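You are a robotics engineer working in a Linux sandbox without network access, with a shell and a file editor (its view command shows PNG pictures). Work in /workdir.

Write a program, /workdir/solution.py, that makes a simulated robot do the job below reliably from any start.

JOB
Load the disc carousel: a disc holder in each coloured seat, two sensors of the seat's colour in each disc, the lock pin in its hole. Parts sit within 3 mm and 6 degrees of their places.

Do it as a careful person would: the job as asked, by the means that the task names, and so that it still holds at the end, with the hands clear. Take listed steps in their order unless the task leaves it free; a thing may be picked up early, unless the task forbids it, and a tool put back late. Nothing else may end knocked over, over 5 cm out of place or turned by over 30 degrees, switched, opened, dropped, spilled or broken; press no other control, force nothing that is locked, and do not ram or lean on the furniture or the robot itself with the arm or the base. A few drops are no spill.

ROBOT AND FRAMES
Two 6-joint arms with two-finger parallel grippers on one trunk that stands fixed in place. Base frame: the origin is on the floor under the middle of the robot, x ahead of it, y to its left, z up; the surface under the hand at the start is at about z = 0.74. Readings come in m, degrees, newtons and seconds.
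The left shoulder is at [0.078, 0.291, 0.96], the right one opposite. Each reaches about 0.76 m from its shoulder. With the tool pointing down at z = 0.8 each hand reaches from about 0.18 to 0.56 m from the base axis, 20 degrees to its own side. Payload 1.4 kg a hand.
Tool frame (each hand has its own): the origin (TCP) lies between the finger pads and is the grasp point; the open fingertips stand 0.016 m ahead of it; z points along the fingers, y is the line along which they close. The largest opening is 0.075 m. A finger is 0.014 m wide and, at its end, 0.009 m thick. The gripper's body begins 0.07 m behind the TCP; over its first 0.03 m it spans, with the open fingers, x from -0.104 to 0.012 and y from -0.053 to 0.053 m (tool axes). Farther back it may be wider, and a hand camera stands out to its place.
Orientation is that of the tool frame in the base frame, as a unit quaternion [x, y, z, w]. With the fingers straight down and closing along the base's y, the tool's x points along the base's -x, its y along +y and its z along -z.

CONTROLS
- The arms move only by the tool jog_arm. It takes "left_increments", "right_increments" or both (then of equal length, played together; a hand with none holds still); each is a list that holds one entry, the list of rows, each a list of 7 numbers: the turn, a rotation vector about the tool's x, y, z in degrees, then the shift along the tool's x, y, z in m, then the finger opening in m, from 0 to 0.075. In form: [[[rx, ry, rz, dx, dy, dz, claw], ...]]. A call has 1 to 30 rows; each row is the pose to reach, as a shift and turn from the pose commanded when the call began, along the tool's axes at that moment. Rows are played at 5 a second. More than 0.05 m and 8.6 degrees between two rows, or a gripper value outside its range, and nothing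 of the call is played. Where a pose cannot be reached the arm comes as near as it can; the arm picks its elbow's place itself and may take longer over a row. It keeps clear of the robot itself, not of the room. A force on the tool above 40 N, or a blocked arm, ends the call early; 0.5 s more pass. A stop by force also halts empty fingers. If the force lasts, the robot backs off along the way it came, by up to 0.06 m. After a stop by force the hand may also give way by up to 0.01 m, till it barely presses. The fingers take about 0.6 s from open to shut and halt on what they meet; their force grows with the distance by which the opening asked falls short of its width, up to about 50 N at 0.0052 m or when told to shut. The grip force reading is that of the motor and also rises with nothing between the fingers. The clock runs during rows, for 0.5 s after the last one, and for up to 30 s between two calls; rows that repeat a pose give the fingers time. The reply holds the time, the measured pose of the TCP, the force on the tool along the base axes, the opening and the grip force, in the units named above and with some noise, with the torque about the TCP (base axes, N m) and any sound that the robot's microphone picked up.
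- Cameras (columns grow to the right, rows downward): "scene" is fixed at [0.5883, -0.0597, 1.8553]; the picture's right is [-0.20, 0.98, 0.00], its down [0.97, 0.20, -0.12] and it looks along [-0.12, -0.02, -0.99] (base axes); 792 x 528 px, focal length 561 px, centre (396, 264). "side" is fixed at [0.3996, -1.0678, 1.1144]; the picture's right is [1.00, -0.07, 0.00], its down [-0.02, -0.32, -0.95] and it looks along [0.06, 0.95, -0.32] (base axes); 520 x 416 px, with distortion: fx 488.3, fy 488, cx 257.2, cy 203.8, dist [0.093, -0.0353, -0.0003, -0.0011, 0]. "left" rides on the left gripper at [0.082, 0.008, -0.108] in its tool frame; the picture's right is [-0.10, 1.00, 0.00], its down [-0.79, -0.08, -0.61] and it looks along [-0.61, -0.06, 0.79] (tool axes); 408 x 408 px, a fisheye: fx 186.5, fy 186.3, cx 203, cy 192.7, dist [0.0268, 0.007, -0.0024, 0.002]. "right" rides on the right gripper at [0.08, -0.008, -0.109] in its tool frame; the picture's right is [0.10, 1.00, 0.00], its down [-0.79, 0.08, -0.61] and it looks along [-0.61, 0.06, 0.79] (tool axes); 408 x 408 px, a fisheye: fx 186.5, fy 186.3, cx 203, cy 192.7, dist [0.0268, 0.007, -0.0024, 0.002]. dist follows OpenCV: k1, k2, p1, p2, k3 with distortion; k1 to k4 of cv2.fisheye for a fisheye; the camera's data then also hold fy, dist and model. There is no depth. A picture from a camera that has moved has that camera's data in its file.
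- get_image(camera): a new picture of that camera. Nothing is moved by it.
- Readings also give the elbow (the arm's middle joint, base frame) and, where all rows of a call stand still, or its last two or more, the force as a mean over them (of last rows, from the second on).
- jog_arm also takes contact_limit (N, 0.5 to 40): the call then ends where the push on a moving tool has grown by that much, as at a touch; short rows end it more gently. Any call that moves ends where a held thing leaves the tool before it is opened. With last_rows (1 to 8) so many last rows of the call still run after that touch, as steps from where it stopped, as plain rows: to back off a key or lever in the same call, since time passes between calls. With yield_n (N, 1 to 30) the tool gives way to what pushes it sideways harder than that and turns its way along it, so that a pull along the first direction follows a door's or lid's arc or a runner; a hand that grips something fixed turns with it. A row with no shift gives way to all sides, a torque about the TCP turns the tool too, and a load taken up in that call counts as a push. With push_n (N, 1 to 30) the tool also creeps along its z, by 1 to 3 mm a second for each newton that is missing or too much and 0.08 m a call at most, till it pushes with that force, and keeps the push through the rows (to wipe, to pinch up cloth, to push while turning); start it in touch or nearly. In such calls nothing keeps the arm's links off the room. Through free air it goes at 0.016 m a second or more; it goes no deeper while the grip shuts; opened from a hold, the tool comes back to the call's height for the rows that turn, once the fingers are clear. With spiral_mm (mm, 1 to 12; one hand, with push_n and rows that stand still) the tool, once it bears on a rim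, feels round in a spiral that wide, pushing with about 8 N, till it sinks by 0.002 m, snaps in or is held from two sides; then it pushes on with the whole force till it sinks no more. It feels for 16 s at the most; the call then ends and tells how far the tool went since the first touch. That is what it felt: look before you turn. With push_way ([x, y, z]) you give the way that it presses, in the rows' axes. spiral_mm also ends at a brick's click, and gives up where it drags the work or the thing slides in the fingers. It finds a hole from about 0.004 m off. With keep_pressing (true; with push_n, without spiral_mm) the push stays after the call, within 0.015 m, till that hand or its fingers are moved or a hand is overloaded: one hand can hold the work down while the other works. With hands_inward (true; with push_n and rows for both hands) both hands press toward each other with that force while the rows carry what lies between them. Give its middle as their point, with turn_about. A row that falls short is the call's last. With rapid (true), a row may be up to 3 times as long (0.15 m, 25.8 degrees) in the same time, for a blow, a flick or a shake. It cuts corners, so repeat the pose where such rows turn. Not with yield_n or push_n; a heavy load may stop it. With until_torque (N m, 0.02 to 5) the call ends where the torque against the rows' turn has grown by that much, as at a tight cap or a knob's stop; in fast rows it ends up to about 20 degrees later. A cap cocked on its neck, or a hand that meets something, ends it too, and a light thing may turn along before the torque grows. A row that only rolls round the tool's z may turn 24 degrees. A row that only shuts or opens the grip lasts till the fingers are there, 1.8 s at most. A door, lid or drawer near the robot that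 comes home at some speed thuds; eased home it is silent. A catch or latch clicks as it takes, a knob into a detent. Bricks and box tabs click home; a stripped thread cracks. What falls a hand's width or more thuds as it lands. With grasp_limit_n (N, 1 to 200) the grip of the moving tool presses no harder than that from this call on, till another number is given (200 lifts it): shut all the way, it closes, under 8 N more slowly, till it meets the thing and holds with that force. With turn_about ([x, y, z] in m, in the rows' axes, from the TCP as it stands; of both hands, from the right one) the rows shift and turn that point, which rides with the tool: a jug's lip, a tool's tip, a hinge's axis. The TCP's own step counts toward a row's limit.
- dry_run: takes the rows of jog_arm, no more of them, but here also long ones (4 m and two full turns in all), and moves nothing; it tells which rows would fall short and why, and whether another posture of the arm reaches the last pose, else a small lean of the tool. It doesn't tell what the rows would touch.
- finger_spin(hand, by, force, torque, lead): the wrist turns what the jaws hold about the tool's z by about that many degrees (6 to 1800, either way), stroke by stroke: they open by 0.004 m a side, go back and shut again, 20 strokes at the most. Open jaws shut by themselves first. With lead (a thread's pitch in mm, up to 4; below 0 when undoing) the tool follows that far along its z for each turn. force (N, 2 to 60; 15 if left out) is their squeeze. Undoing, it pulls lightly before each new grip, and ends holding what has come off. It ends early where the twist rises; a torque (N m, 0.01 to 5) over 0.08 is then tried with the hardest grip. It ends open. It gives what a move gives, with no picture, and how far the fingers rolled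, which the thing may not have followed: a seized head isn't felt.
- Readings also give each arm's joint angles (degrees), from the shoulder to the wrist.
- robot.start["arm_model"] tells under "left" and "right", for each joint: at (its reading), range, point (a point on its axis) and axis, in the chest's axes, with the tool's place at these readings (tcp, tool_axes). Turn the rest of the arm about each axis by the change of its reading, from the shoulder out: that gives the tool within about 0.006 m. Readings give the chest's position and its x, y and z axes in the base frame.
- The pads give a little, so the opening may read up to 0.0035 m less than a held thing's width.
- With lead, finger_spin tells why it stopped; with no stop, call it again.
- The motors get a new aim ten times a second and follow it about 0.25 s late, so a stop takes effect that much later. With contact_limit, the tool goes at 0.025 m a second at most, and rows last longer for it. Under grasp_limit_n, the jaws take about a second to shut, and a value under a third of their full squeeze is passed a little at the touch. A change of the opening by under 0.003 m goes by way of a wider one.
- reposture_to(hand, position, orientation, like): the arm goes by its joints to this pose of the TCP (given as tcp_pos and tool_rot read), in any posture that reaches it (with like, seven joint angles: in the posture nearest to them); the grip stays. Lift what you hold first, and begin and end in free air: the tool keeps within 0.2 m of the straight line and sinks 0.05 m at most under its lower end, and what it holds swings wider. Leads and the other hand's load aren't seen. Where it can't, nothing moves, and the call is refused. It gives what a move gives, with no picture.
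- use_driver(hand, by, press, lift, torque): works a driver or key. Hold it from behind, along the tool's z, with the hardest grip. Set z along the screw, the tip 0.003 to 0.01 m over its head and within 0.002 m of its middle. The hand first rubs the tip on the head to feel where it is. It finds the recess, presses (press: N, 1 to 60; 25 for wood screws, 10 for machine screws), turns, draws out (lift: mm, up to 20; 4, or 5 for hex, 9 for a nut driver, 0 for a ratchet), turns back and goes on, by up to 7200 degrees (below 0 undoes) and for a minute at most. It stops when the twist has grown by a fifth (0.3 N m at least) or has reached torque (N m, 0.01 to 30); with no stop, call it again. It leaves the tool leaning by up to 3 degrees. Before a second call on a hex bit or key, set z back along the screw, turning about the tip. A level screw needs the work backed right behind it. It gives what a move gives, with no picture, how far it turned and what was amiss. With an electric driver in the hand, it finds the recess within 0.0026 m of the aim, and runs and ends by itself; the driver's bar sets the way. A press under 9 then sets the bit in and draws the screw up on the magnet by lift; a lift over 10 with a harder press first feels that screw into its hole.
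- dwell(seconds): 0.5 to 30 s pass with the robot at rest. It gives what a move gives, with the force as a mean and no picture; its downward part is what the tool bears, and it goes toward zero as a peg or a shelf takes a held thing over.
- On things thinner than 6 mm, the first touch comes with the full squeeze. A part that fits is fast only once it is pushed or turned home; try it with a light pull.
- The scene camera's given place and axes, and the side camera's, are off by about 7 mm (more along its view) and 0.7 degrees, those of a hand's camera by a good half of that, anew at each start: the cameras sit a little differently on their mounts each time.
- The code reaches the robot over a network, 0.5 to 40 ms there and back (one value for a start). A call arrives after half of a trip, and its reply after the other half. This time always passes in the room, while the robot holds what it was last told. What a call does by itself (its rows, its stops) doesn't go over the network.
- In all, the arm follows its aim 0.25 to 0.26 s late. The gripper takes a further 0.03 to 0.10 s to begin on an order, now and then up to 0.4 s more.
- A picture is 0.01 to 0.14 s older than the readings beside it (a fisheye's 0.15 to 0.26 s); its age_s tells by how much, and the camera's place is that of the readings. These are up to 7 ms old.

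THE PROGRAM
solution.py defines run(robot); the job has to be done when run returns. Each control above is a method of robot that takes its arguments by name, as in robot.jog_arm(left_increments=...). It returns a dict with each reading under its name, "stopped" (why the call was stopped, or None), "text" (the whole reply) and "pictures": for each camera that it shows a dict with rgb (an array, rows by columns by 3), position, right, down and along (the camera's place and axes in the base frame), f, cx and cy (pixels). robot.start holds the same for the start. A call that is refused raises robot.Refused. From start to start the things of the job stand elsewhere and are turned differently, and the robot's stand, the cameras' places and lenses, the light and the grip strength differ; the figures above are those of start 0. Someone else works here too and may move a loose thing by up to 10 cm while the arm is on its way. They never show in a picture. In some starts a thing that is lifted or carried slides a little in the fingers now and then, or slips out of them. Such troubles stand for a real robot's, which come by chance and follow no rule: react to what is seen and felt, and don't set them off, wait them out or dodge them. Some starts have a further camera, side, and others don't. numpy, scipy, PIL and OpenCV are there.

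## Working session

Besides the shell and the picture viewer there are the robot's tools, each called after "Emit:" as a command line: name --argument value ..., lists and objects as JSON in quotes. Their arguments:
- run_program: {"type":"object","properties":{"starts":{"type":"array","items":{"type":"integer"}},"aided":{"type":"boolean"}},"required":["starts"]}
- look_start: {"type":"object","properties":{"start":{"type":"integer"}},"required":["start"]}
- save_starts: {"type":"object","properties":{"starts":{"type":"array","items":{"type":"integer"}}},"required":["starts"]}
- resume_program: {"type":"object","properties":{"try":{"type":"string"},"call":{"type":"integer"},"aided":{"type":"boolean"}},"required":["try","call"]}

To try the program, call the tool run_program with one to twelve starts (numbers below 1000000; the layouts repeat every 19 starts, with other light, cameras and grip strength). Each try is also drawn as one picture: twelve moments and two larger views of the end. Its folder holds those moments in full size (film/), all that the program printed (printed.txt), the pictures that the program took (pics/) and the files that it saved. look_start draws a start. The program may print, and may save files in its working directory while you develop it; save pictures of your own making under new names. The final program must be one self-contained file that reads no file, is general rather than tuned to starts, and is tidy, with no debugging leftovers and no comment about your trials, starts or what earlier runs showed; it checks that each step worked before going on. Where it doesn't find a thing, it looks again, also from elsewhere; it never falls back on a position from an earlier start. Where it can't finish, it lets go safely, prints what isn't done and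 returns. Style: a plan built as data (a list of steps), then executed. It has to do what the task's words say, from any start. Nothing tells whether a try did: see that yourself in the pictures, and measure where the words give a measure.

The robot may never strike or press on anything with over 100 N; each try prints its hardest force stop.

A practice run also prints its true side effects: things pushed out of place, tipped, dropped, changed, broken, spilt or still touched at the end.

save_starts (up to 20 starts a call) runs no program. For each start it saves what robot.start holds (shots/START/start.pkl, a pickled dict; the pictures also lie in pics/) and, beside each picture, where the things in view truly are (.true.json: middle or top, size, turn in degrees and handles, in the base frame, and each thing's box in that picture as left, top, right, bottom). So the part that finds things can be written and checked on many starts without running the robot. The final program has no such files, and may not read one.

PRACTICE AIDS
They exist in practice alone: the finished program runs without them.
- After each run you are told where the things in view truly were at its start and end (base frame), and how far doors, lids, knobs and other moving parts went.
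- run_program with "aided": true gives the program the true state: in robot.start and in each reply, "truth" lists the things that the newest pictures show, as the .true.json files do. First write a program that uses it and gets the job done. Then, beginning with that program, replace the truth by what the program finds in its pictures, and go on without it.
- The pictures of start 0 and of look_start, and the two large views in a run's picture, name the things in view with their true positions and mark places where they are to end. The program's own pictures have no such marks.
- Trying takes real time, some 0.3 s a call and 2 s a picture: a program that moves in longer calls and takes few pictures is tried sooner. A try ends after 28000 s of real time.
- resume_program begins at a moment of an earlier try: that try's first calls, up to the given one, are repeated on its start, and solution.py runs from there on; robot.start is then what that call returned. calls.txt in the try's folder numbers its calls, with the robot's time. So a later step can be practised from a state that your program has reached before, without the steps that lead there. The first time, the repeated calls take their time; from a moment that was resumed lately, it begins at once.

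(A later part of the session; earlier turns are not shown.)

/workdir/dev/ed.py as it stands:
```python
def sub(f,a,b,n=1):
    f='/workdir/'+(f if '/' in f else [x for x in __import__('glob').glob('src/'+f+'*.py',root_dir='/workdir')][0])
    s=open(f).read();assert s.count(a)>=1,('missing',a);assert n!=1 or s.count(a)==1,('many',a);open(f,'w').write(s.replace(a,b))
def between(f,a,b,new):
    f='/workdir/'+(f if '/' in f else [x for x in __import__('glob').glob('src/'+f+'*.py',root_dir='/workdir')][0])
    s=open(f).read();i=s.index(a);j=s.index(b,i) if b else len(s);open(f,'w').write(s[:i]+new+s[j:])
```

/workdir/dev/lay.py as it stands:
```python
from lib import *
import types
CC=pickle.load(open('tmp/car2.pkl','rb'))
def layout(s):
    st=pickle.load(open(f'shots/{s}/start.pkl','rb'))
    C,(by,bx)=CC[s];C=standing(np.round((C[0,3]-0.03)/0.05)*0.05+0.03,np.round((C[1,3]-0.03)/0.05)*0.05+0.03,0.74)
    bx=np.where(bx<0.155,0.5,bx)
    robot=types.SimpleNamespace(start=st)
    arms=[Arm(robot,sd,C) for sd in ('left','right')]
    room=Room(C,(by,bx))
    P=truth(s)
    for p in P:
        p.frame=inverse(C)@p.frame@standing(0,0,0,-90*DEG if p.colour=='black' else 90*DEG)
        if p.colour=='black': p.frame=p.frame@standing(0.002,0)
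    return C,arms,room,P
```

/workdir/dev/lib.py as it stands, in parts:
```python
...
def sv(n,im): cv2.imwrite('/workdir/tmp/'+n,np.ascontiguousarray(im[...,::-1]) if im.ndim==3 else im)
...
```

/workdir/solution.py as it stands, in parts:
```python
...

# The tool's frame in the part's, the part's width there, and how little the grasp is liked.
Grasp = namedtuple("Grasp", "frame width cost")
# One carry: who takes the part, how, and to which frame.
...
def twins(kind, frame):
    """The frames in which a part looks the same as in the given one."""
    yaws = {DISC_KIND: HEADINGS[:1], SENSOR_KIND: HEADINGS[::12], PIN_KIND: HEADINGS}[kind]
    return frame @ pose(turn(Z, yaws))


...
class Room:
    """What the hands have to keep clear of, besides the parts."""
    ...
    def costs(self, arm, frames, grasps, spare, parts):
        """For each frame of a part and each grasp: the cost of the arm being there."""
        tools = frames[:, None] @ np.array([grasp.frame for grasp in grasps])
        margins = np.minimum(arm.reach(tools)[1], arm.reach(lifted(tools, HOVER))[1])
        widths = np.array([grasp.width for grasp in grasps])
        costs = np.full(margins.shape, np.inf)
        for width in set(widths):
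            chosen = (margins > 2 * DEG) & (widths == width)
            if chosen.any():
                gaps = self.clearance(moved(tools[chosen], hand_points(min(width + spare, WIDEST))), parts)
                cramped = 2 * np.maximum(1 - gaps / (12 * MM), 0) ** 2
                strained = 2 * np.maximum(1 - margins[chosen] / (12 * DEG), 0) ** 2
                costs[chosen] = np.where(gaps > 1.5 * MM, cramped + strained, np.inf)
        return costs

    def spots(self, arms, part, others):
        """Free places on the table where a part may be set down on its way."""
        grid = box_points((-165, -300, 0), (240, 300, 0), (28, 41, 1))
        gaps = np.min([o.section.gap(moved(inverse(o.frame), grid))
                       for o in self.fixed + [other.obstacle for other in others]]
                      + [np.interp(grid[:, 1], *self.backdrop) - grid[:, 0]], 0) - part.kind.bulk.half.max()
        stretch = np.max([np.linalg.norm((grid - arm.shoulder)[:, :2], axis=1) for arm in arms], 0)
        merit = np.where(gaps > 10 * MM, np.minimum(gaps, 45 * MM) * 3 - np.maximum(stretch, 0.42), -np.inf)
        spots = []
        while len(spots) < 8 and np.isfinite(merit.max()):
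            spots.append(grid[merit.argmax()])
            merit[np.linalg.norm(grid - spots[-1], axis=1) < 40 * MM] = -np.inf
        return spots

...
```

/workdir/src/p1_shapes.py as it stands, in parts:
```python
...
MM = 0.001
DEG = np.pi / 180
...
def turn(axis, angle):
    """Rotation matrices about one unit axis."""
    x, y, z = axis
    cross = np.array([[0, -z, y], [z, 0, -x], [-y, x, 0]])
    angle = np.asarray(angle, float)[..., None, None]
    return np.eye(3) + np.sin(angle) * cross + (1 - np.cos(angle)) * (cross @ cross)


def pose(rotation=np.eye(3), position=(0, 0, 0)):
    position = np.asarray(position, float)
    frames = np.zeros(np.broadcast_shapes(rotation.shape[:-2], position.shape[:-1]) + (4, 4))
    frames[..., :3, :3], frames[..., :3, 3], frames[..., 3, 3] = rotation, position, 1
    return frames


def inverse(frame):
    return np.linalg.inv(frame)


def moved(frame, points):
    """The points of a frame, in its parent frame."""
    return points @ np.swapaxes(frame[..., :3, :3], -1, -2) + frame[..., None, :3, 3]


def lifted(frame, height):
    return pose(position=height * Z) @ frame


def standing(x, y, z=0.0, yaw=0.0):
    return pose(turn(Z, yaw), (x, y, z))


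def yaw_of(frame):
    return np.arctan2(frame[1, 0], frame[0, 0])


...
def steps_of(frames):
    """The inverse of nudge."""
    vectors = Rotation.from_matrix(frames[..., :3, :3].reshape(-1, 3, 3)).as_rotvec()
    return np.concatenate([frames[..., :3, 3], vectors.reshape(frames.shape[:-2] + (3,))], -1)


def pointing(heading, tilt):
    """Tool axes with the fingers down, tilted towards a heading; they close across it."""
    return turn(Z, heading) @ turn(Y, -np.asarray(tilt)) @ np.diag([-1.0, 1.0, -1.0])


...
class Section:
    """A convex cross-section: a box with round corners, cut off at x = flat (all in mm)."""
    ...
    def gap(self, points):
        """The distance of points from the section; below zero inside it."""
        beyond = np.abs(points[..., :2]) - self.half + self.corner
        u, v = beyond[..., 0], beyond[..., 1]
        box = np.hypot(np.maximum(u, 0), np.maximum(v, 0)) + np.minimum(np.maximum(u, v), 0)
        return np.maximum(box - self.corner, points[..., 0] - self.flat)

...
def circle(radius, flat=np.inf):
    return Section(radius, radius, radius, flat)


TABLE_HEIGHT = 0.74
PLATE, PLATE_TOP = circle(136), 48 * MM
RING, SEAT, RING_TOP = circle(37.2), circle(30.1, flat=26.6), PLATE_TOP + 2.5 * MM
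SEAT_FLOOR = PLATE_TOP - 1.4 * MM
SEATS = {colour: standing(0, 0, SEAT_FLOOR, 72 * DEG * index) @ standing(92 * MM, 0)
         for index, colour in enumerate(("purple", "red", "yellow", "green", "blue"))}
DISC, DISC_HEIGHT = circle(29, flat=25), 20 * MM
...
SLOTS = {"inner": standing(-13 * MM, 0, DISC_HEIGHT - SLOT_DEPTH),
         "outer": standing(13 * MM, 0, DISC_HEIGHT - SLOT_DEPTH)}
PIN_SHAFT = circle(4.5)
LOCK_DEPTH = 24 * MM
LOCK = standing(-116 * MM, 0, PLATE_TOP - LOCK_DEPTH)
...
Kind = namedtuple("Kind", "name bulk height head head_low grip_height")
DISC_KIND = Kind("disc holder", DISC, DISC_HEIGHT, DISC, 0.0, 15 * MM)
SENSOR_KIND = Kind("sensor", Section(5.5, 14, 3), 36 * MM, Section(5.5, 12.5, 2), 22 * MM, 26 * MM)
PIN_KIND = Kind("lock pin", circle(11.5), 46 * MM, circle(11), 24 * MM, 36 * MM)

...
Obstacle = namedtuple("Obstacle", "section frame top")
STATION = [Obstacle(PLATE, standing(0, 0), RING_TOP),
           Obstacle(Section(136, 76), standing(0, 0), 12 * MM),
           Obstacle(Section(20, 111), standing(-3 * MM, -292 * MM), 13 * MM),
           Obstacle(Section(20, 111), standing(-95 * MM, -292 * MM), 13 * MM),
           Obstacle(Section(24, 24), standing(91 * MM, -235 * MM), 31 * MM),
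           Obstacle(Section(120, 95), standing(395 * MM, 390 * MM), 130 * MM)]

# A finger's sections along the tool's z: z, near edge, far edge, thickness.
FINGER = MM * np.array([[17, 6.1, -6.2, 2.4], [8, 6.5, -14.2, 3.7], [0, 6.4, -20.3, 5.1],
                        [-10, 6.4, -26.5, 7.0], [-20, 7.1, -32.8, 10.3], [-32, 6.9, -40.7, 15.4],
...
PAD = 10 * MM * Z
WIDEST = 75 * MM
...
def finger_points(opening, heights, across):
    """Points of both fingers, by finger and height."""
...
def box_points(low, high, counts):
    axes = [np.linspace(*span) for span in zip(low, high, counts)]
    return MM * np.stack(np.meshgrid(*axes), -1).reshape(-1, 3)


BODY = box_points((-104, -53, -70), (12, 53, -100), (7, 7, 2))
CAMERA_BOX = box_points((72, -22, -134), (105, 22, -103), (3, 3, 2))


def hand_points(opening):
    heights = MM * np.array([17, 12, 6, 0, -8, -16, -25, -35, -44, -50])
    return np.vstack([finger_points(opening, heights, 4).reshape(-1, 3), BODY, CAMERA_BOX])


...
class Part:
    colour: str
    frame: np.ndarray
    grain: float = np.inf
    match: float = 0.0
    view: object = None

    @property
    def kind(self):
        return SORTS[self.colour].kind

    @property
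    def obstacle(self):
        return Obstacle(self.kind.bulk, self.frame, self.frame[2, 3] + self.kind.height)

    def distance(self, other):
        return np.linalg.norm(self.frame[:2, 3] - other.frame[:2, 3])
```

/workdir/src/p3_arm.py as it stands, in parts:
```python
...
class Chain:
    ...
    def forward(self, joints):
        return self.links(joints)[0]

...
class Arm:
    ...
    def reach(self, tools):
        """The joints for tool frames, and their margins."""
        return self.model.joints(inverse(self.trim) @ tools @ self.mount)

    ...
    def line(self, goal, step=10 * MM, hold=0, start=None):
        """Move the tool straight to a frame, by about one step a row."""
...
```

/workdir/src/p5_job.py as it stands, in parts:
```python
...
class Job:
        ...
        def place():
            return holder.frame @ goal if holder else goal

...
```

View /workdir/tmp/a.png

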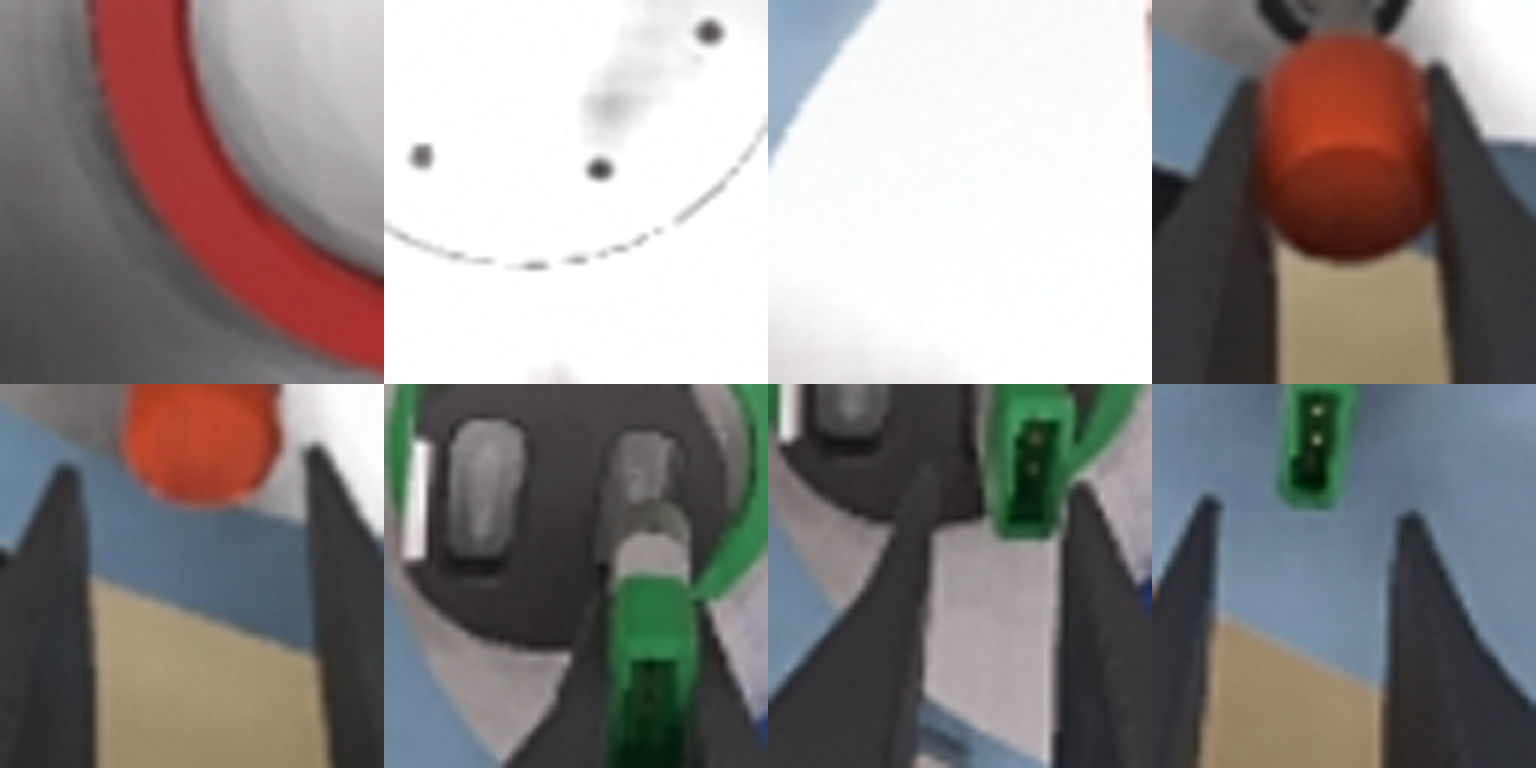

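```bash
cd /workdir; export OMP_NUM_THREADS=1 OPENBLAS_NUM_THREADS=1
cat > tmp/e.py <<'E'
import sys;sys.path.insert(0,'/workdir/dev')
from ed import *
sub('p1','''PLATE, PLATE_TOP = circle(136), 48 * MM
RING, SEAT, RING_TOP = circle(37.2), circle(30.1, flat=26.6), PLATE_TOP + 2.5 * MM
SEAT_FLOOR = PLATE_TOP - 1.4 * MM
''','''PLATE, PLATE_TOP = circle(136), 47.7 * MM
RING, SEAT, SEAT_FLOOR, RING_TOP = circle(37.3), circle(30.1, flat=26.6), 46 * MM, 50 * MM
''')
sub('p1','LOCK_DEPTH = 24 * MM','LOCK_DEPTH = 25.7 * MM')
sub('p1','circle(11), 24 * MM, 36 * MM)','circle(11), 26 * MM, 37 * MM)')
sub('p1','DISC, 0.0, 15 * MM)','DISC, 0.0, 16 * MM)')
sub('p1','''CAMERA_BOX = box_points((72, -22, -134), (105, 22, -103), (3, 3, 2))
''','''CAMERA_BOX = box_points((-13, -13, -26), (13, 13, 1), (3, 3, 2))
''')
sub('p1','''def hand_points(opening):
    heights = MM * np.array([17, 12, 6, 0, -8, -16, -25, -35, -44, -50])
    return np.vstack([finger_points(opening, heights, 4).reshape(-1, 3), BODY, CAMERA_BOX])
''','''def hand_points(opening, mount):
    heights = MM * np.array([17, 12, 6, 0, -8, -16, -25, -35, -44, -50])
    return np.vstack([finger_points(opening, heights, 4).reshape(-1, 3), BODY, moved(mount, CAMERA_BOX)])
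''')
sub('p1','''           Obstacle(Section(120, 95), standing(395 * MM, 390 * MM), 130 * MM)]
''','''           Obstacle(Section(120, 95), standing(395 * MM, 390 * MM), 130 * MM)]
# The robot's own shoulder plate, in the base frame, with the room that the robot keeps round it.
TRUNK = Obstacle(Section(160, 390), standing(10 * MM, 0), 0.885)
''')
E
python3 tmp/e.py
cat > src/p4_plan.py <<'E'
# ---------------------------------------------------------------- choosing grasps and ways

HEADINGS = np.arange(24) * 15 * DEG
TILTS = np.array([-40, -32, -24, -16, -8, 0, 8, 16, 22, 28, 33, 37, 41, 45, 50]) * DEG
HOVER, SPARE, DETOUR = 35 * MM, 7 * MM, 2.0

# The tool's frame in the part's, the part's width there, and how little the grasp is liked.
Grasp = namedtuple("Grasp", "frame width cost")
# One carry: who takes which part, how, and to which frame; the last one ends in the part's place.
Leg = namedtuple("Leg", "arm part grasp goal last cost")


def grasps_of(kind):
    grasps = []
    for heading in HEADINGS:
        across = abs(np.sin(heading))
        centre, (thin, wide) = kind.grip_height * Z, 2 * kind.head.half
        if kind is PIN_KIND or kind is DISC_KIND and across < 0.72:
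            holds = [(centre, wide, 0.0)]
        elif kind is DISC_KIND and across > 0.999:
            holds = [(centre - (wide / 2 - DISC.flat) / 2 * X, wide / 2 + DISC.flat, 0.0)]
        elif kind is SENSOR_KIND and across > 0.999:
            holds = [(centre + MM * (along * Y + up * Z), thin, (abs(along) + up) / 6)
                     for along in (-7, 0, 7) for up in (0, 7)]
        elif kind is SENSOR_KIND and across < 0.001:
            holds = [(centre + 6 * MM * Z, wide, 1.0)]
        else:
            holds = []
        for point, width, cost in holds:
            for tilt, axes in zip(TILTS, pointing(heading, TILTS)):
                grasps.append(Grasp(pose(axes, point - axes @ PAD), width, cost + (tilt / (28 * DEG)) ** 2))
    return grasps


GRASPS = {kind: grasps_of(kind) for kind in (DISC_KIND, SENSOR_KIND, PIN_KIND)}


def twins(kind, frame):
    """The frames in which a part looks the same as in the given one."""
    yaws = {DISC_KIND: HEADINGS[:1], SENSOR_KIND: HEADINGS[::12], PIN_KIND: HEADINGS}[kind]
    return frame @ pose(turn(Z, yaws))


def nearest_twin(kind, frame, other):
    frames = twins(kind, frame)
    return frames[(frames[:, :3, :3] * other[:3, :3]).sum((1, 2)).argmax()]


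def least_gaps(points, obstacles):
    """The least distance of each set of points from some obstacles, up to 2 cm."""
    least, low, high = np.full(len(points), 0.02), points.min(1), points.max(1)
    for section, frame, top in obstacles:
        beyond = np.maximum(low - frame[:3, 3], frame[:3, 3] - high)[:, :2].max(1)
        near = (beyond < np.linalg.norm(section.half) + 0.02) & (low[:, 2] < top + 0.02)
        if near.any():
            aside, above = section.gap(moved(inverse(frame), points[near])), points[near, :, 2] - top
            gaps = np.where((aside > 0) & (above > 0), np.hypot(aside, above), np.maximum(aside, above))
            least[near] = np.minimum(least[near], gaps.min(1))
    return least


def shortfall(value, enough, scale):
    return (np.maximum(enough - value, 0) / scale) ** 2


class Planner:
    """Chooses arm, grasp and way for a part, clear of everything else."""

    def __init__(self, arms, backdrop):
        self.arms, self.backdrop = arms, backdrop

    def clearance(self, arm, tools, opening, parts):
        """How far the hand stays from anything at each of some tool frames."""
        hand = hand_points(min(opening, WIDEST), arm.mount)
        points = moved(tools, hand)
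        x, y, z = np.moveaxis(points, -1, 0)
        card = 0.87 * (np.interp(y, *self.backdrop, left=9, right=9) - x + np.minimum(z, 0.3) / 1.8)
        return np.min([np.minimum(z + 6 * MM, card).min(1),
                       least_gaps(points, STATION + [part.obstacle for part in parts]),
                       least_gaps(moved(arm.chain.forward(arm.reach(tools)[0]), hand), [TRUNK])], 0)

    def costs(self, arm, frames, grasps, parts, exactness=1.0):
        """For each frame of a part and each grasp: the cost of the arm being there.

        A nearly straight arm is unsteady, which matters the more, the more exact it has to be.
        """
        tools = frames[:, None] @ np.array([grasp.frame for grasp in grasps])
        joints, margins = arm.reach(tools)
        margins = np.minimum(margins, arm.reach(lifted(tools, exactness * 12 * MM))[1])
        widths = np.array([grasp.width for grasp in grasps])
        costs = shortfall(margins, 10 * DEG, 7 * DEG) + exactness * shortfall(joints[..., 2], 58 * DEG, 30 * DEG)
        costs[margins < 2 * DEG] = np.inf
        for width in set(widths):
            chosen = np.isfinite(costs) & (widths == width)
            if chosen.any():
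                gaps = self.clearance(arm, tools[chosen], width + SPARE, parts)
                costs[chosen] += np.where(gaps > MM, shortfall(gaps, 12 * MM, 7 * MM) + shortfall(gaps, 4 * MM, 2 * MM), np.inf)
        return costs

    def takes(self, part, others):
        """For each arm and grasp: the cost of picking a part up."""
        grasps = GRASPS[part.kind]
        tools = part.frame @ np.array([grasp.frame for grasp in grasps])
        costs = np.array([self.costs(arm, part.frame[None], grasps, others)[0] for arm in self.arms])
        for arm, tool in part.failures:
            apart = np.linalg.norm(steps_of(inverse(tool) @ tools)[:, 3:], axis=1)
            costs[self.arms.index(arm)] += 4 * np.exp(-apart / (20 * DEG))
        return costs + [grasp.cost for grasp in grasps]

    def spots(self, arms, part, others):
        """Free places on the table where a part may be set down on its way."""
        grid = box_points((-150, -300, 0), (240, 300, 0), (27, 41, 1))
        gaps = np.min([section.gap(moved(inverse(frame), grid))
                       for section, frame, _ in STATION + [other.obstacle for other in others]]
                      + [np.interp(grid[:, 1], *self.backdrop) - grid[:, 0]], 0) - part.kind.bulk.half.max()
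        stretch = np.array([np.linalg.norm((grid - arm.shoulder)[:, :2], axis=1) for arm in arms])
        merit = np.minimum(gaps, 45 * MM) * 3 - np.maximum(np.abs(stretch - 0.36).max(0), 0.06)
        merit[gaps < 10 * MM] = -np.inf
        spots = []
        while len(spots) < 5 and np.isfinite(merit.max()):
            spots.append(grid[merit.argmax()])
            merit[np.linalg.norm(grid - spots[-1], axis=1) < 40 * MM] = -np.inf
        return spots

    def legs(self, part, goal, parts, detour=DETOUR, later=()):
        """Ways to carry a part on: to its goal, or else to a spot from which that is easier.

        The later parts will be on the carousel by the time it is fetched from there.
        """
        others = [other for other in parts if other is not part]
        grasps, goals = GRASPS[part.kind], twins(part.kind, goal)
        takes = self.takes(part, others)
        puts = np.array([self.costs(arm, goals, grasps, others, 3.0) for arm in self.arms])
        direct = takes[:, None] + puts
        a, g, k = np.unravel_index(direct.argmin(), direct.shape)
        legs = [Leg(self.arms[a], part, grasps[k], goals[g], True, direct.min())]
        onward = puts.min(1) + [grasp.cost for grasp in grasps]
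        if takes.min() + onward.min() + detour < direct.min():
            (a, b), (k, m) = zip(*[np.nonzero(costs < costs.min() + 1.5) for costs in (takes, onward)])
            arms = [self.arms[a[takes[a, k].argmin()]], self.arms[b[onward[b, m].argmin()]]]
            k, m = [np.argsort(costs[self.arms.index(arm)])[:16] for costs, arm in zip((takes, onward), arms)]
            for spot in self.spots(arms, part, others):
                frames = pose(turn(Z, HEADINGS), spot)
                first = takes[self.arms.index(arms[0]), k] + self.costs(arms[0], frames, [grasps[i] for i in k], others)
                second = onward[self.arms.index(arms[1]), m] + self.costs(arms[1], frames, [grasps[i] for i in m], others + list(later))
                total = first + second.min(1)[:, None] + detour
                y, i = np.unravel_index(total.argmin(), total.shape)
                legs.append(Leg(arms[0], part, grasps[k[i]], frames[y], False, total.min()))
        return [leg for leg in legs if np.isfinite(leg.cost)]


E
python3 - <<'E'
import sys;sys.path.insert(0,'/workdir/dev')
from ed import *
sub('p1','''    view: object = None
''','''    view: object = None
    failures: tuple = ()
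''')
sub('dev/lay.py','room=Room(C,(by,bx))','room=Planner(arms,(by,bx))')
E
cat > dev/t2.py <<'E'
from lay import *
steps=[('black',SEATS[c],c) for c in SEATS]+[(c,SEATS[c]@SLOTS[k],k) for c in ('green','blue','purple','red','yellow') for k in SLOTS]+[('orange',LOCK,'')]
FULL=[Part(c,g) for c,g,_ in steps[:-1]]
def desc(l,room,P):
    others=[p for p in P if p is not l.part];T=l.part.frame@l.grasp.frame;G=l.goal@l.grasp.frame
    pad=moved(l.grasp.frame,PAD[None])[0]*1000
    return f"{l.arm.side[0]} t{np.degrees(np.arcsin(-l.grasp.frame[2,0])):.0f} w{l.grasp.width*1000:.0f} pad{pad[1]:.0f},{pad[2]:.0f} gap {room.clearance(l.arm,T[None],l.grasp.width+SPARE,others)[0]*1000:.0f}/{room.clearance(l.arm,G[None],l.grasp.width+SPARE,others)[0]*1000:.0f} elb {l.arm.reach(T)[0][2]/DEG:.0f}/{l.arm.reach(G)[0][2]/DEG:.0f} c{l.cost:.1f}"+('' if l.last else f" ->{l.goal[:2,3].round(2)}")
def simulate(C,arms,room,P,show=5):
    done=[];bad=0
    for p in P:
        if p.kind is DISC_KIND: continue
        o=[q for q in P if q is not p]
        now,then=room.takes(p,o).min(),room.takes(p,o+FULL).min()
        if then>now+3:
            goal=[g for c,g,_ in steps if c==p.colour][0]
            L=[l for l in room.legs(p,goal,P,-99,FULL) if not l.last]
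            if L: l=min(L,key=lambda l:l.cost);print('   early',p.colour,(C@p.frame)[:2,3].round(2),round(now,1),round(then,1),desc(l,room,P));p.frame=l.goal
    for col,goal,nm in steps:
        for n in range(3):
            L=[l for p in P if p.colour==col and p not in done for l in room.legs(p,goal,P,DETOUR*(1+n))]
            if not L:
                p=[p for p in P if p.colour==col and p not in done][0];bad+=1
                print('   IMPOSSIBLE',col,nm,(C@p.frame)[:2,3].round(3),p.frame[:2,3].round(3),round(yaw_of(p.frame)/DEG),'take',room.takes(p,[q for q in P if q is not p]).min());p.frame=goal;done.append(p);break
            l=min(L,key=lambda l:l.cost)
            if l.cost>show or not l.last: print('  ',col,nm,(C@l.part.frame)[:2,3].round(2),desc(l,room,P))
            l.part.frame=l.goal
            if l.last: done.append(l.part);break
    return bad
if __name__=='__main__':
  for s in map(int,sys.argv[1:]):
    t=time.time();C,arms,room,P=layout(s);print('==',s,C[:2,3]);simulate(C,arms,room,P);print('  t',round(time.time()-t,1),flush=True)
E
python3 dev/t2.py 0 1 2 3 4 5 6 7 8 > tmp/o1.txt 2>&1 & python3 dev/t2.py 9 10 11 12 13 14 15 16 17 18 > tmp/o2.txt 2>&1; wait; cat tmp/o1.txt tmp/o2.txt
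```

```text
== 0 [ 0.48 -0.12]
   black green [0.45 0.28] l t-0 w58 pad0,16 gap 15/15 elb 92/106 c3.0 ->[-0.15  0.15]
   black blue [0.64 0.06] l t37 w58 pad0,16 gap 13/13 elb 49/135 c4.8 ->[-0.15  0.15]
   purple outer [ 0.43 -0.26] r t50 w11 pad-7,26 gap 4/7 elb 138/37 c7.7
   orange  [ 0.67 -0.33] r t33 w22 pad0,37 gap 20/20 elb 45/121 c6.6 ->[-0.15  0.14]
  t 9.1
== 1 [ 0.38 -0.02]
  t 6.1
== 2 [ 0.43 -0.02]
   black blue [0.61 0.21] l t22 w54 pad0,16 gap 11/13 elb 55/129 c3.6 ->[-0.15  0.15]
  t 6.2
== 3 [ 0.38 -0.07]
  t 5.7
== 4 [ 0.38 -0.17]
   yellow outer [ 0.22 -0.16] l t37 w25 pad0,32 gap 3/20 elb 45/111 c7.7 ->[-0.12  0.16]
  t 6.5
== 5 [ 0.43 -0.12]
   black blue [ 0.26 -0.11] l t16 w58 pad0,16 gap 11/14 elb 71/121 c3.5 ->[-0.15  0.2 ]
  t 10.4
== 6 [ 0.38 -0.07]
  t 12.8
== 7 [ 0.38 -0.17]
   black blue [0.55 0.16] l t-0 w54 pad0,16 gap 15/15 elb 50/109 c3.1 ->[-0.09  0.21]
  t 13.4
== 8 [ 0.38 -0.07]
  t 12.2
== 9 [ 0.48 -0.02]
   black blue [0.61 0.14] l t28 w54 pad0,16 gap 11/13 elb 57/121 c4.0 ->[-0.15  0.15]
  t 6.5
== 10 [ 0.38 -0.07]
   black blue [0.58 0.17] l t-8 w58 pad0,16 gap 14/14 elb 46/125 c3.2 ->[-0.12  0.18]
   IMPOSSIBLE yellow outer [ 0.267 -0.17 ] [-0.113 -0.1  ] 81 take inf
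  t 6.1
== 11 [0.43 0.03]
   purple outer [ 0.52 -0.09] r t16 w11 pad7,33 gap 4/20 elb 61/57 c7.3 ->[-0.15  0.14]
   red outer [ 0.48 -0.15] r t-0 w11 pad0,26 gap 11/15 elb 61/121 c2.6 ->[-0.15 -0.14]
  t 6.4
== 12 [ 0.48 -0.02]
   black green [0.62 0.32] l t22 w54 pad0,16 gap 13/13 elb 47/135 c3.8 ->[-0.15  0.15]
   black blue [0.61 0.11] l t28 w58 pad0,16 gap 4/13 elb 44/142 c5.6 ->[-0.15  0.15]
   purple outer [ 0.63 -0.06] r t37 w11 pad7,33 gap 1/17 elb 37/144 c14.0 ->[-0.1  -0.15]
   red outer [ 0.5  -0.19] r t22 w11 pad0,26 gap 9/14 elb 94/65 c3.8 ->[-0.15  0.14]
  t 7.2
== 13 [ 0.43 -0.07]
   black blue [0.63 0.04] l t37 w58 pad0,16 gap 13/13 elb 48/119 c4.8 ->[-0.15  0.15]
   orange  [ 0.62 -0.26] r t22 w22 pad0,37 gap 20/20 elb 47/105 c5.8 ->[-0.15  0.14]
  t 8.3
== 14 [ 0.43 -0.02]
   black blue [0.57 0.09] l t-16 w58 pad0,16 gap 11/14 elb 48/118 c3.5 ->[-0.15  0.15]
  t 7.5
== 15 [ 0.38 -0.12]
   black blue [0.57 0.16] l t-8 w58 pad0,16 gap 14/12 elb 58/105 c3.1 ->[-0.12  0.18]
   blue outer [ 0.44 -0.25] r t-8 w11 pad7,33 gap 1/7 elb 70/76 c7.0
   red outer [ 0.32 -0.26] r t41 w25 pad0,32 gap 3/8 elb 153/112 c5.1
   yellow outer [ 0.23 -0.08] r t28 w11 pad0,33 gap 1/7 elb 125/132 c6.9
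  t 13.2
== 16 [ 0.33 -0.12]
   IMPOSSIBLE black blue [0.209 0.01 ] [-0.121  0.13 ] -48 take inf
   green outer [ 0.2  -0.27] r t-24 w25 pad0,32 gap 6/9 elb 141/60 c5.3 ->[-0.08  0.18]
   yellow outer [ 0.17 -0.38] r t-8 w25 pad0,32 gap 1/4 elb 147/118 c6.7
  t 13.0
== 17 [ 0.38 -0.12]
   black blue [0.46 0.16] l t-0 w58 pad0,16 gap 15/15 elb 90/108 c3.0 ->[-0.08  0.2 ]
  t 12.9
== 18 [ 0.38 -0.12]
  t 9.2
```

```bash
cd /workdir; export OMP_NUM_THREADS=1 OPENBLAS_NUM_THREADS=1
cat > dev/t5.py <<'E'
from lay import *
im=np.full((900,2000,3),255,np.uint8)
def px(p,o=0): return (int(o+500-p[1]*750),int(330-p[0]*750+ (0 if o==0 else 400)))
rows=[]
for s in range(19):
    C,arms,room,P=layout(s)
    for p in P:
        b=(C@p.frame)[:2,3];col={'black':(0,0,0),'orange':(255,120,0)}.get(p.colour,(0,0,255))
        cv2.circle(im,px(p.frame[:2,3]),4,col,-1);cv2.circle(im,px(b,1000),4,col,-1)
        d=min(np.linalg.norm(b-(0.078,y)) for y in (0.291,-0.291));dmin=min(p.distance(q) for q in P if q is not p)
        rows.append((p.kind is DISC_KIND,p.kind is PIN_KIND,*b,*p.frame[:2,3],d,np.hypot(*p.frame[:2,3]),dmin,np.hypot(*b)))
    k=room.backdrop[1]<0.4;print(s,C[:2,3],'card x',room.backdrop[1].min().round(3),'y',room.backdrop[0][k][[0,-1]].round(2) if k.any() else None,end='; ')
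for sec,fr,top in STATION: cv2.polylines(im,[np.array([px(p) for p in moved(fr,np.c_[sec.points,np.zeros(144)])])],True,(0,150,0),1)
cv2.line(im,px((0.16,-0.38),1000),px((0.16,0.38),1000),(255,0,0),1)
R=np.array(rows)
print()
for nm,m in (('disc',R[:,0]==1),('pin',R[:,1]==1),('sensor',R[:,:2].sum(1)==0)):
    print(nm,'bx by cx cy dshoulder r dmin dbase\n',np.percentile(R[m,2:],[0,3,10,90,97,100],axis=0).round(3))
sv('a.png',im[:700])
E
python3 dev/t5.py
```

```text
0 [ 0.48 -0.12] card x 0.242 y [-0.21  0.35]; 1 [ 0.38 -0.02] card x 0.248 y [-0.26  0.35]; 2 [ 0.43 -0.02] card x 0.156 y [-0.28  0.35]; 3 [ 0.38 -0.07] card x 0.2 y [-0.34  0.16]; 4 [ 0.38 -0.17] card x 0.224 y [-0.28  0.35]; 5 [ 0.43 -0.12] card x 0.226 y [-0.31  0.35]; 6 [ 0.38 -0.07] card x 0.196 y [-0.2   0.31]; 7 [ 0.38 -0.17] card x 0.242 y [-0.2   0.35]; 8 [ 0.38 -0.07] card x 0.21 y [-0.21  0.24]; 9 [ 0.48 -0.02] card x 0.186 y [-0.23  0.35]; 10 [ 0.38 -0.07] card x 0.236 y [-0.3  0.2]; 11 [0.43 0.03] card x 0.232 y [-0.21  0.35]; 12 [ 0.48 -0.02] card x 0.214 y [-0.35  0.15]; 13 [ 0.43 -0.07] card x 0.262 y [-0.22  0.28]; 14 [ 0.43 -0.02] card x 0.156 y [-0.2   0.22]; 15 [ 0.38 -0.12] card x 0.256 y [-0.22  0.25]; 16 [ 0.33 -0.12] card x 0.214 y [-0.21  0.35]; 17 [ 0.38 -0.12] card x 0.25 y [-0.18  0.35]; 18 [ 0.38 -0.12] card x 0.234 y [-0.35  0.13]; 
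disc bx by cx cy dshoulder r dmin dbase
 [[ 0.209 -0.133 -0.165 -0.044  0.179  0.161  0.065  0.21 ]
 [ 0.226 -0.11  -0.154  0.056  0.205  0.165  0.088  0.257]
 [ 0.269  0.037 -0.13   0.118  0.236  0.174  0.102  0.307]
 [ 0.576  0.325  0.157  0.399  0.518  0.4    0.174  0.615]
 [ 0.611  0.388  0.186  0.435  0.563  0.448  0.197  0.64 ]
 [ 0.637  0.44   0.202  0.465  0.607  0.465  0.223  0.701]]
pin bx by cx cy dshoulder r dmin dbase
 [[ 0.221 -0.604 -0.159 -0.484  0.151  0.168  0.05   0.325]
 [ 0.251 -0.569 -0.155 -0.476  0.19   0.171  0.051  0.327]
 [ 0.279 -0.487 -0.15  -0.457  0.261  0.183  0.054  0.447]
 [ 0.585 -0.189  0.185 -0.115  0.508  0.461  0.126  0.682]
 [ 0.644 -0.137  0.191 -0.107  0.567  0.479  0.132  0.715]
 [ 0.672 -0.133  0.192 -0.1    0.595  0.487  0.136  0.749]]
sensor bx by cx cy dshoulder r dmin dbase
 [[ 0.171 -0.657 -0.181 -0.529  0.122  0.148  0.033  0.219]
 [ 0.213 -0.593 -0.164 -0.482  0.148  0.15   0.046  0.266]
 [ 0.227 -0.519 -0.157 -0.445  0.191  0.155  0.054  0.337]
 [ 0.588 -0.124  0.157 -0.095  0.529  0.459  0.138  0.707]
 [ 0.64   0.001  0.188  0.064  0.581  0.494  0.172  0.757]
 [ 0.695  0.133  0.258  0.172  0.622  0.529  0.225  0.789]]
```

View /workdir/tmp/a.png

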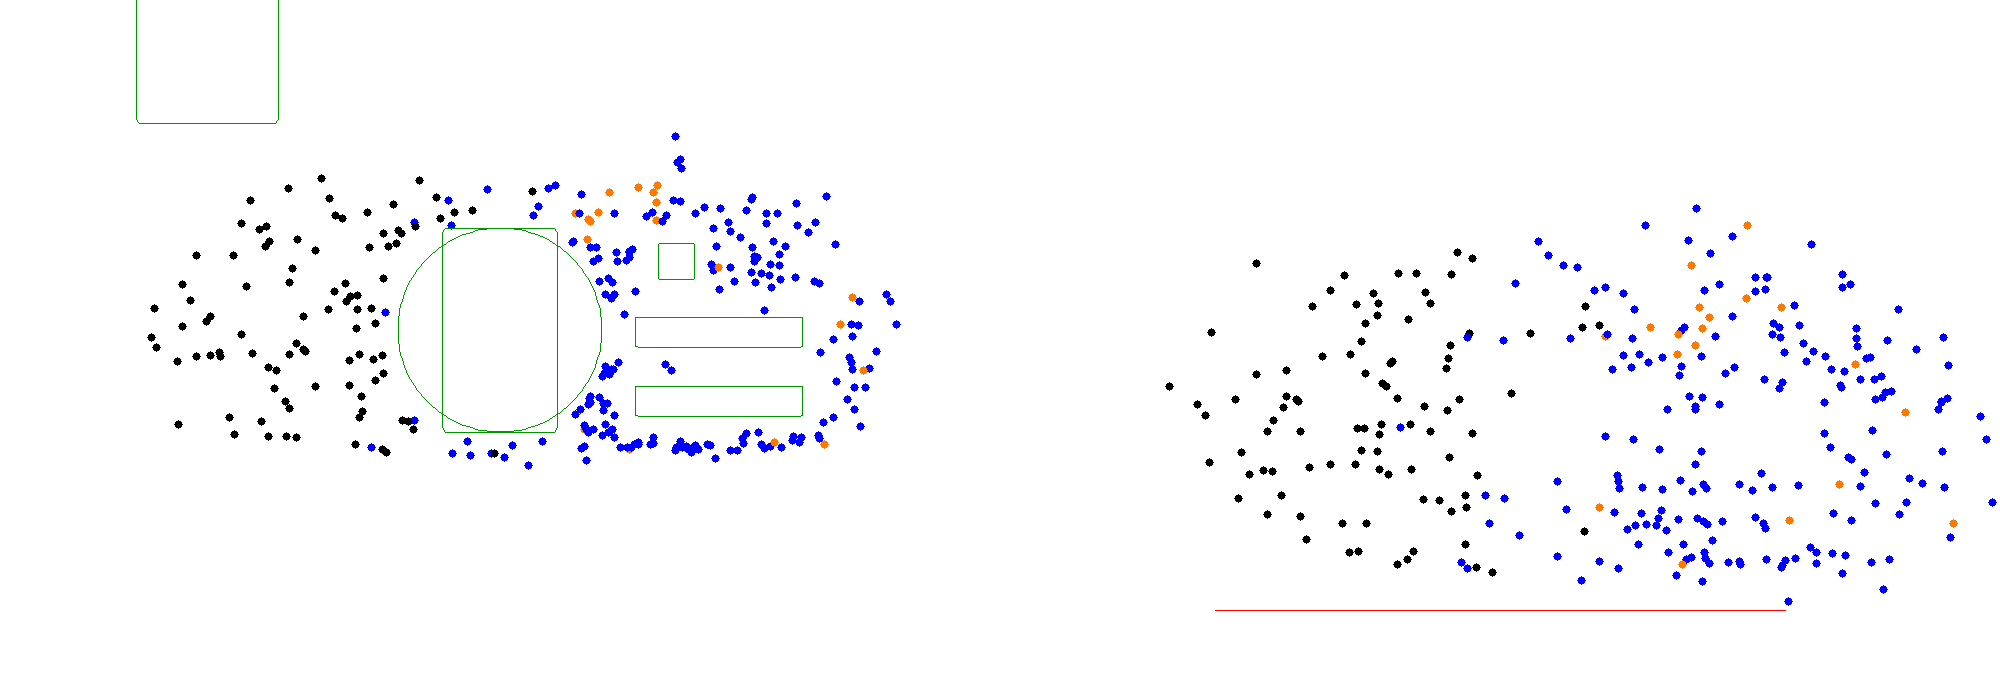

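```bash
cd /workdir; export OMP_NUM_THREADS=1 OPENBLAS_NUM_THREADS=1
cat > dev/t6.py <<'E'
from t2 import *
import os
L=[layout(s) for s in range(19)]
rng=np.random.default_rng(int(sys.argv[1]));out=[]
pool=[(p.colour,p.frame[:2,3]) for l in L for p in l[3]]
hard=[]
for n in range(int(sys.argv[2])):
    s=rng.integers(19);C,arms,room,P=L[s];col,xy=pool[rng.integers(len(pool))]
    b=C[:2,3]+xy;d=min(np.linalg.norm(b-(0.078,y)) for y in (0.291,-0.291))
    if b[0]<(0.2 if col=='black' else 0.17) or np.hypot(*b)<0.21 or d>0.62 or xy[0]>np.interp(xy[1],*room.backdrop,left=9,right=9)-(0.04 if col=='black' else 0.02): continue
    p=Part(col,standing(*xy,0,rng.uniform(-3.14,3.14)))
    easy=np.hypot(*xy)>(0.2 if col=='black' else 0.18) and b[0]>0.3 and d<0.5
    c=0 if easy else room.takes(p,[]).min()
    out.append(c)
    if not np.isfinite(c): hard.append((s,p));print(s,col,'base',b.round(3),'car',xy.round(3),'r',np.hypot(*xy).round(3),'d',d.round(2),'yaw-radial',round((yaw_of(p.frame)-np.arctan2(xy[1],xy[0]))/DEG)%180)
out=np.array(out);print(len(out),'inf',np.isinf(out).mean(),'>7',(out>7).mean(),'>4',(out>4).mean())
pickle.dump([(s,p.colour,p.frame) for s,p in hard],open(f'tmp/hard{sys.argv[1]}.pkl','wb'))
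E
python3 dev/t6.py 1 1500 > tmp/o1.txt 2>&1 & python3 dev/t6.py 2 1500 > tmp/o2.txt 2>&1; wait; cat tmp/o1.txt; tail -1 tmp/o2.txt
```

```text
7 black base [ 0.215 -0.162] car [-0.165  0.008] r 0.165 d 0.19 yaw-radial 116
6 blue base [ 0.445 -0.203] car [ 0.065 -0.133] r 0.148 d 0.38 yaw-radial 160
13 blue base [ 0.495 -0.203] car [ 0.065 -0.133] r 0.148 d 0.43 yaw-radial 162
2 black base [0.589 0.017] car [0.159 0.037] r 0.164 d 0.58 yaw-radial 166
11 black base [0.265 0.038] car [-0.165  0.008] r 0.165 d 0.31 yaw-radial 42
4 black base [ 0.215 -0.162] car [-0.165  0.008] r 0.165 d 0.19 yaw-radial 90
7 yellow base [ 0.322 -0.309] car [-0.058 -0.139] r 0.151 d 0.24 yaw-radial 35
12 yellow base [0.619 0.045] car [0.139 0.065] r 0.153 d 0.59 yaw-radial 40
1 yellow base [ 0.427 -0.16 ] car [ 0.047 -0.14 ] r 0.148 d 0.37 yaw-radial 156
9 black base [0.637 0.04 ] car [0.157 0.06 ] r 0.168 d 0.61 yaw-radial 83
8 yellow base [ 0.274 -0.177] car [-0.106 -0.107] r 0.151 d 0.23 yaw-radial 33
9 black base [0.629 0.059] car [0.149 0.079] r 0.169 d 0.6 yaw-radial 138
16 yellow base [ 0.174 -0.363] car [-0.156 -0.243] r 0.289 d 0.12 yaw-radial 167
10 yellow base [ 0.427 -0.21 ] car [ 0.047 -0.14 ] r 0.148 d 0.36 yaw-radial 160
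11 yellow base [0.569 0.095] car [0.139 0.065] r 0.153 d 0.53 yaw-radial 144
13 yellow base [ 0.569 -0.005] car [0.139 0.065] r 0.153 d 0.57 yaw-radial 13
16 purple base [ 0.173 -0.29 ] car [-0.157 -0.17 ] r 0.231 d 0.1 yaw-radial 70
16 yellow base [ 0.174 -0.363] car [-0.156 -0.243] r 0.289 d 0.12 yaw-radial 90
4 yellow base [ 0.427 -0.31 ] car [ 0.047 -0.14 ] r 0.148 d 0.35 yaw-radial 161
1472 inf 0.012907608695652174 >7 0.016983695652173912 >4 0.026494565217391304
1480 inf 0.011486486486486487 >7 0.016216216216216217 >4 0.02837837837837838
```

```bash
cd /workdir; export OMP_NUM_THREADS=1 OPENBLAS_NUM_THREADS=1
cat > tmp/e.py <<'E'
import sys;sys.path.insert(0,'/workdir/dev')
from ed import *
between('p4',"# The tool's frame in the part's",'def twins(','''# The tool's frame in the part's, the part's width there, and how little the grasp is liked.
Grasp = namedtuple("Grasp", "frame width cost")
# How far the fingers may be rolled and turned on a sensor, which they square up as they shut.
Skew = namedtuple("Skew", "turn widening cost")
SKEWS = [Skew(pose(turn(Z, yaw * DEG) @ turn(Y, roll * DEG)), (abs(roll) / 8 + abs(yaw) / 4) * MM,
              3 * bool(roll or yaw) + (abs(roll) + abs(yaw)) / 12)
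         for yaw in (0, -16, 16) for roll in (0, -12, 12, -24, 24)]
# One carry: who takes which part, how, and to which frame; the last one ends in the part's place.
Leg = namedtuple("Leg", "arm part grasp skew goal last cost")


def grasps_of(kind):
    grasps = []
    for heading in HEADINGS:
        across = abs(np.sin(heading))
        centre, (thin, wide) = kind.grip_height * Z, 2 * kind.head.half
        if kind is PIN_KIND:
            holds = [(centre, wide, 0.0)]
        elif kind is DISC_KIND and (across < 0.72 or across > 0.999):
            short = wide / 2 - DISC.flat if across > 0.999 else 0
            holds = [(centre - short / 2 * X + up * MM * Z, wide - short, up / 2) for up in (0, 4)]
        elif kind is SENSOR_KIND and across > 0.999:
            holds = [(centre + MM * (along * Y + up * Z), thin, (abs(along) + up) / 6)
                     for along in (-7, 0, 7) for up in (0, 7)]
        elif kind is SENSOR_KIND and across < 0.001:
            holds = [(centre + 6 * MM * Z, wide, 1.0)]
        else:
            holds = []
        for point, width, cost in holds:
            for tilt, axes in zip(TILTS, pointing(heading, TILTS)):
                grasps.append(Grasp(pose(axes, point - axes @ PAD), width, cost + (tilt / (28 * DEG)) ** 2))
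    return grasps


GRASPS = {kind: grasps_of(kind) for kind in (DISC_KIND, SENSOR_KIND, PIN_KIND)}


def skewed(grasp, skew):
    """A grasp as it is before the fingers shut."""
    pad = pose(position=moved(grasp.frame, PAD[None])[0])
    allowed = grasp.width < 15 * MM or not skew.cost
    return Grasp(pad @ skew.turn @ inverse(pad) @ grasp.frame, grasp.width + skew.widening,
                 grasp.cost + skew.cost if allowed else np.inf)


''')
between('p4','    def takes(self','    def spots(','''    def takes(self, part, others):
        """For each arm and grasp: the least cost of picking a part up, and the skew for that."""
        costs = []
        for skew in SKEWS if part.kind is SENSOR_KIND else SKEWS[:1]:
            grasps = [skewed(grasp, skew) for grasp in GRASPS[part.kind]]
            costs.append(np.array([self.costs(arm, part.frame[None], grasps, others)[0] for arm in self.arms])
                         + [grasp.cost for grasp in grasps])
            tools = part.frame @ np.array([grasp.frame for grasp in grasps])
            for arm, tool in part.failures:
                apart = np.linalg.norm(steps_of(inverse(tool) @ tools)[:, 3:], axis=1)
                costs[-1][self.arms.index(arm)] += 5 * np.exp(-apart / (20 * DEG))
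            if costs[0].min() < SKEWS[1].cost:
                break
        return np.min(costs, 0), np.argmin(costs, 0)

''')
sub('p4','(-150, -300, 0), (240, 300, 0), (27, 41, 1)','(-120, -300, 0), (240, 300, 0), (25, 41, 1)')
between('p4','    def legs(self',None,'''    def legs(self, part, goal, parts, detour=DETOUR, later=()):
        """Ways to carry a part on: to its goal, or else to a spot from which that is easier.

        The later parts will be on the carousel by the time it is fetched from there.
        """
        others = [other for other in parts if other is not part]
        grasps, goals = GRASPS[part.kind], twins(part.kind, goal)
        takes, skews = self.takes(part, others)
        puts = np.array([self.costs(arm, goals, grasps, others, 3.0) for arm in self.arms])
        direct = takes[:, None] + puts
        a, g, k = np.unravel_index(direct.argmin(), direct.shape)
        legs = [Leg(self.arms[a], part, grasps[k], SKEWS[skews[a, k]], goals[g], True, direct.min())]
        onward = puts.min(1) + [grasp.cost for grasp in grasps]
        if takes.min() + onward.min() + detour < direct.min():
            a, b = takes.min(1).argmin(), onward.min(1).argmin()
            firsts, seconds = np.argsort(takes[a])[:16], np.argsort(onward[b])[:16]
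            for spot in self.spots([self.arms[a], self.arms[b]], part, others):
                frames = pose(turn(Z, HEADINGS), spot)
                down = self.costs(self.arms[a], frames, [grasps[k] for k in firsts], others)
                up = self.costs(self.arms[b], frames, [grasps[k] for k in seconds], others + list(later))
                total = takes[a, firsts] + down + (up + onward[b, seconds]).min(1)[:, None] + detour
                y, k = np.unravel_index(total.argmin(), total.shape)
                legs.append(Leg(self.arms[a], part, grasps[firsts[k]], SKEWS[skews[a, firsts[k]]],
                                frames[y], False, total.min()))
        return [leg for leg in legs if np.isfinite(leg.cost)]


''')
sub('dev/t2.py','T=l.part.frame@l.grasp.frame','T=l.part.frame@skewed(l.grasp,l.skew).frame')
sub('dev/t2.py','pad{pad[1]:.0f}','sk{(steps_of(l.skew.turn)[4:]/DEG).round() if l.skew.cost else 0} pad{pad[1]:.0f}')
sub('dev/t2.py','room.takes(p,o).min(),room.takes(p,o+FULL).min()','room.takes(p,o)[0].min(),room.takes(p,o+FULL)[0].min()')
sub('dev/t2.py','if q is not p]).min())','if q is not p])[0].min())')
sub('dev/t6.py','room.takes(p,[]).min()','room.takes(p,[])[0].min()')
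E
python3 tmp/e.py
python3 dev/t6.py 1 1500 > tmp/o1.txt 2>&1 & python3 dev/t6.py 2 1500 > tmp/o2.txt 2>&1; wait; cat tmp/o1.txt tmp/o2.txt; python3 dev/t2.py 10 16 12 15
```

```text
7 black base [ 0.215 -0.162] car [-0.165  0.008] r 0.165 d 0.19 yaw-radial 116
6 blue base [ 0.445 -0.203] car [ 0.065 -0.133] r 0.148 d 0.38 yaw-radial 160
13 blue base [ 0.495 -0.203] car [ 0.065 -0.133] r 0.148 d 0.43 yaw-radial 162
4 black base [ 0.215 -0.162] car [-0.165  0.008] r 0.165 d 0.19 yaw-radial 90
1 yellow base [ 0.427 -0.16 ] car [ 0.047 -0.14 ] r 0.148 d 0.37 yaw-radial 156
9 black base [0.637 0.04 ] car [0.157 0.06 ] r 0.168 d 0.61 yaw-radial 83
8 yellow base [ 0.274 -0.177] car [-0.106 -0.107] r 0.151 d 0.23 yaw-radial 33
16 yellow base [ 0.174 -0.363] car [-0.156 -0.243] r 0.289 d 0.12 yaw-radial 167
10 yellow base [ 0.427 -0.21 ] car [ 0.047 -0.14 ] r 0.148 d 0.36 yaw-radial 160
16 purple base [ 0.173 -0.29 ] car [-0.157 -0.17 ] r 0.231 d 0.1 yaw-radial 70
16 yellow base [ 0.174 -0.363] car [-0.156 -0.243] r 0.289 d 0.12 yaw-radial 90
4 yellow base [ 0.427 -0.31 ] car [ 0.047 -0.14 ] r 0.148 d 0.35 yaw-radial 161
1472 inf 0.008152173913043478 >7 0.014945652173913044 >4 0.025815217391304348
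14 black base [0.589 0.017] car [0.159 0.037] r 0.164 d 0.58 yaw-radial 119
17 black base [ 0.215 -0.112] car [-0.165  0.008] r 0.165 d 0.23 yaw-radial 173
16 yellow base [ 0.224 -0.227] car [-0.106 -0.107] r 0.151 d 0.16 yaw-radial 54
15 black base [ 0.215 -0.112] car [-0.165  0.008] r 0.165 d 0.23 yaw-radial 88
4 yellow base [ 0.427 -0.31 ] car [ 0.047 -0.14 ] r 0.148 d 0.35 yaw-radial 154
15 black base [ 0.215 -0.112] car [-0.165  0.008] r 0.165 d 0.23 yaw-radial 57
18 black base [ 0.215 -0.112] car [-0.165  0.008] r 0.165 d 0.23 yaw-radial 66
1480 inf 0.00472972972972973 >7 0.012837837837837839 >4 0.02837837837837838
== 10 [ 0.38 -0.07]
   black blue [0.58 0.17] l t-8 w58 sk0 pad0,16 gap 14/14 elb 46/125 c3.2 ->[-0.12  0.18]
   IMPOSSIBLE yellow outer [ 0.267 -0.17 ] [-0.113 -0.1  ] 81 take inf
  t 20.7
== 16 [ 0.33 -0.12]
   black blue [0.21 0.01] r t-16 w54 sk0 pad0,20 gap 2/8 elb 81/88 c6.1
   green outer [ 0.2  -0.27] r t-24 w25 sk0 pad0,32 gap 6/16 elb 141/59 c5.0 ->[-0.08  0.22]
   yellow outer [ 0.17 -0.38] r t-8 w25 sk0 pad0,32 gap 1/4 elb 147/118 c6.7
  t 12.3
== 12 [ 0.48 -0.02]
   black green [0.62 0.32] l t22 w54 sk0 pad0,16 gap 13/13 elb 47/123 c3.8 ->[-0.12  0.14]
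   black blue [0.61 0.11] l t28 w58 sk0 pad0,16 gap 4/13 elb 44/133 c5.7 ->[-0.12  0.14]
   purple outer [ 0.63 -0.06] r t37 w11 sk0 pad7,33 gap 1/17 elb 37/144 c14.0 ->[-0.1  -0.15]
   red outer [ 0.5  -0.19] r t22 w11 sk0 pad0,26 gap 9/20 elb 94/64 c3.8 ->[-0.12  0.15]
  t 11.7
== 15 [ 0.38 -0.12]
   black blue [0.57 0.16] l t-8 w58 sk0 pad0,16 gap 14/12 elb 58/105 c3.1 ->[-0.12  0.18]
   blue outer [ 0.44 -0.25] r t-8 w11 sk0 pad7,33 gap 1/7 elb 70/76 c7.0
   red outer [ 0.32 -0.26] r t41 w25 sk0 pad0,32 gap 3/8 elb 153/112 c5.1
   yellow outer [ 0.23 -0.08] r t28 w11 sk0 pad0,33 gap 1/7 elb 125/132 c6.9
  t 20.2
```

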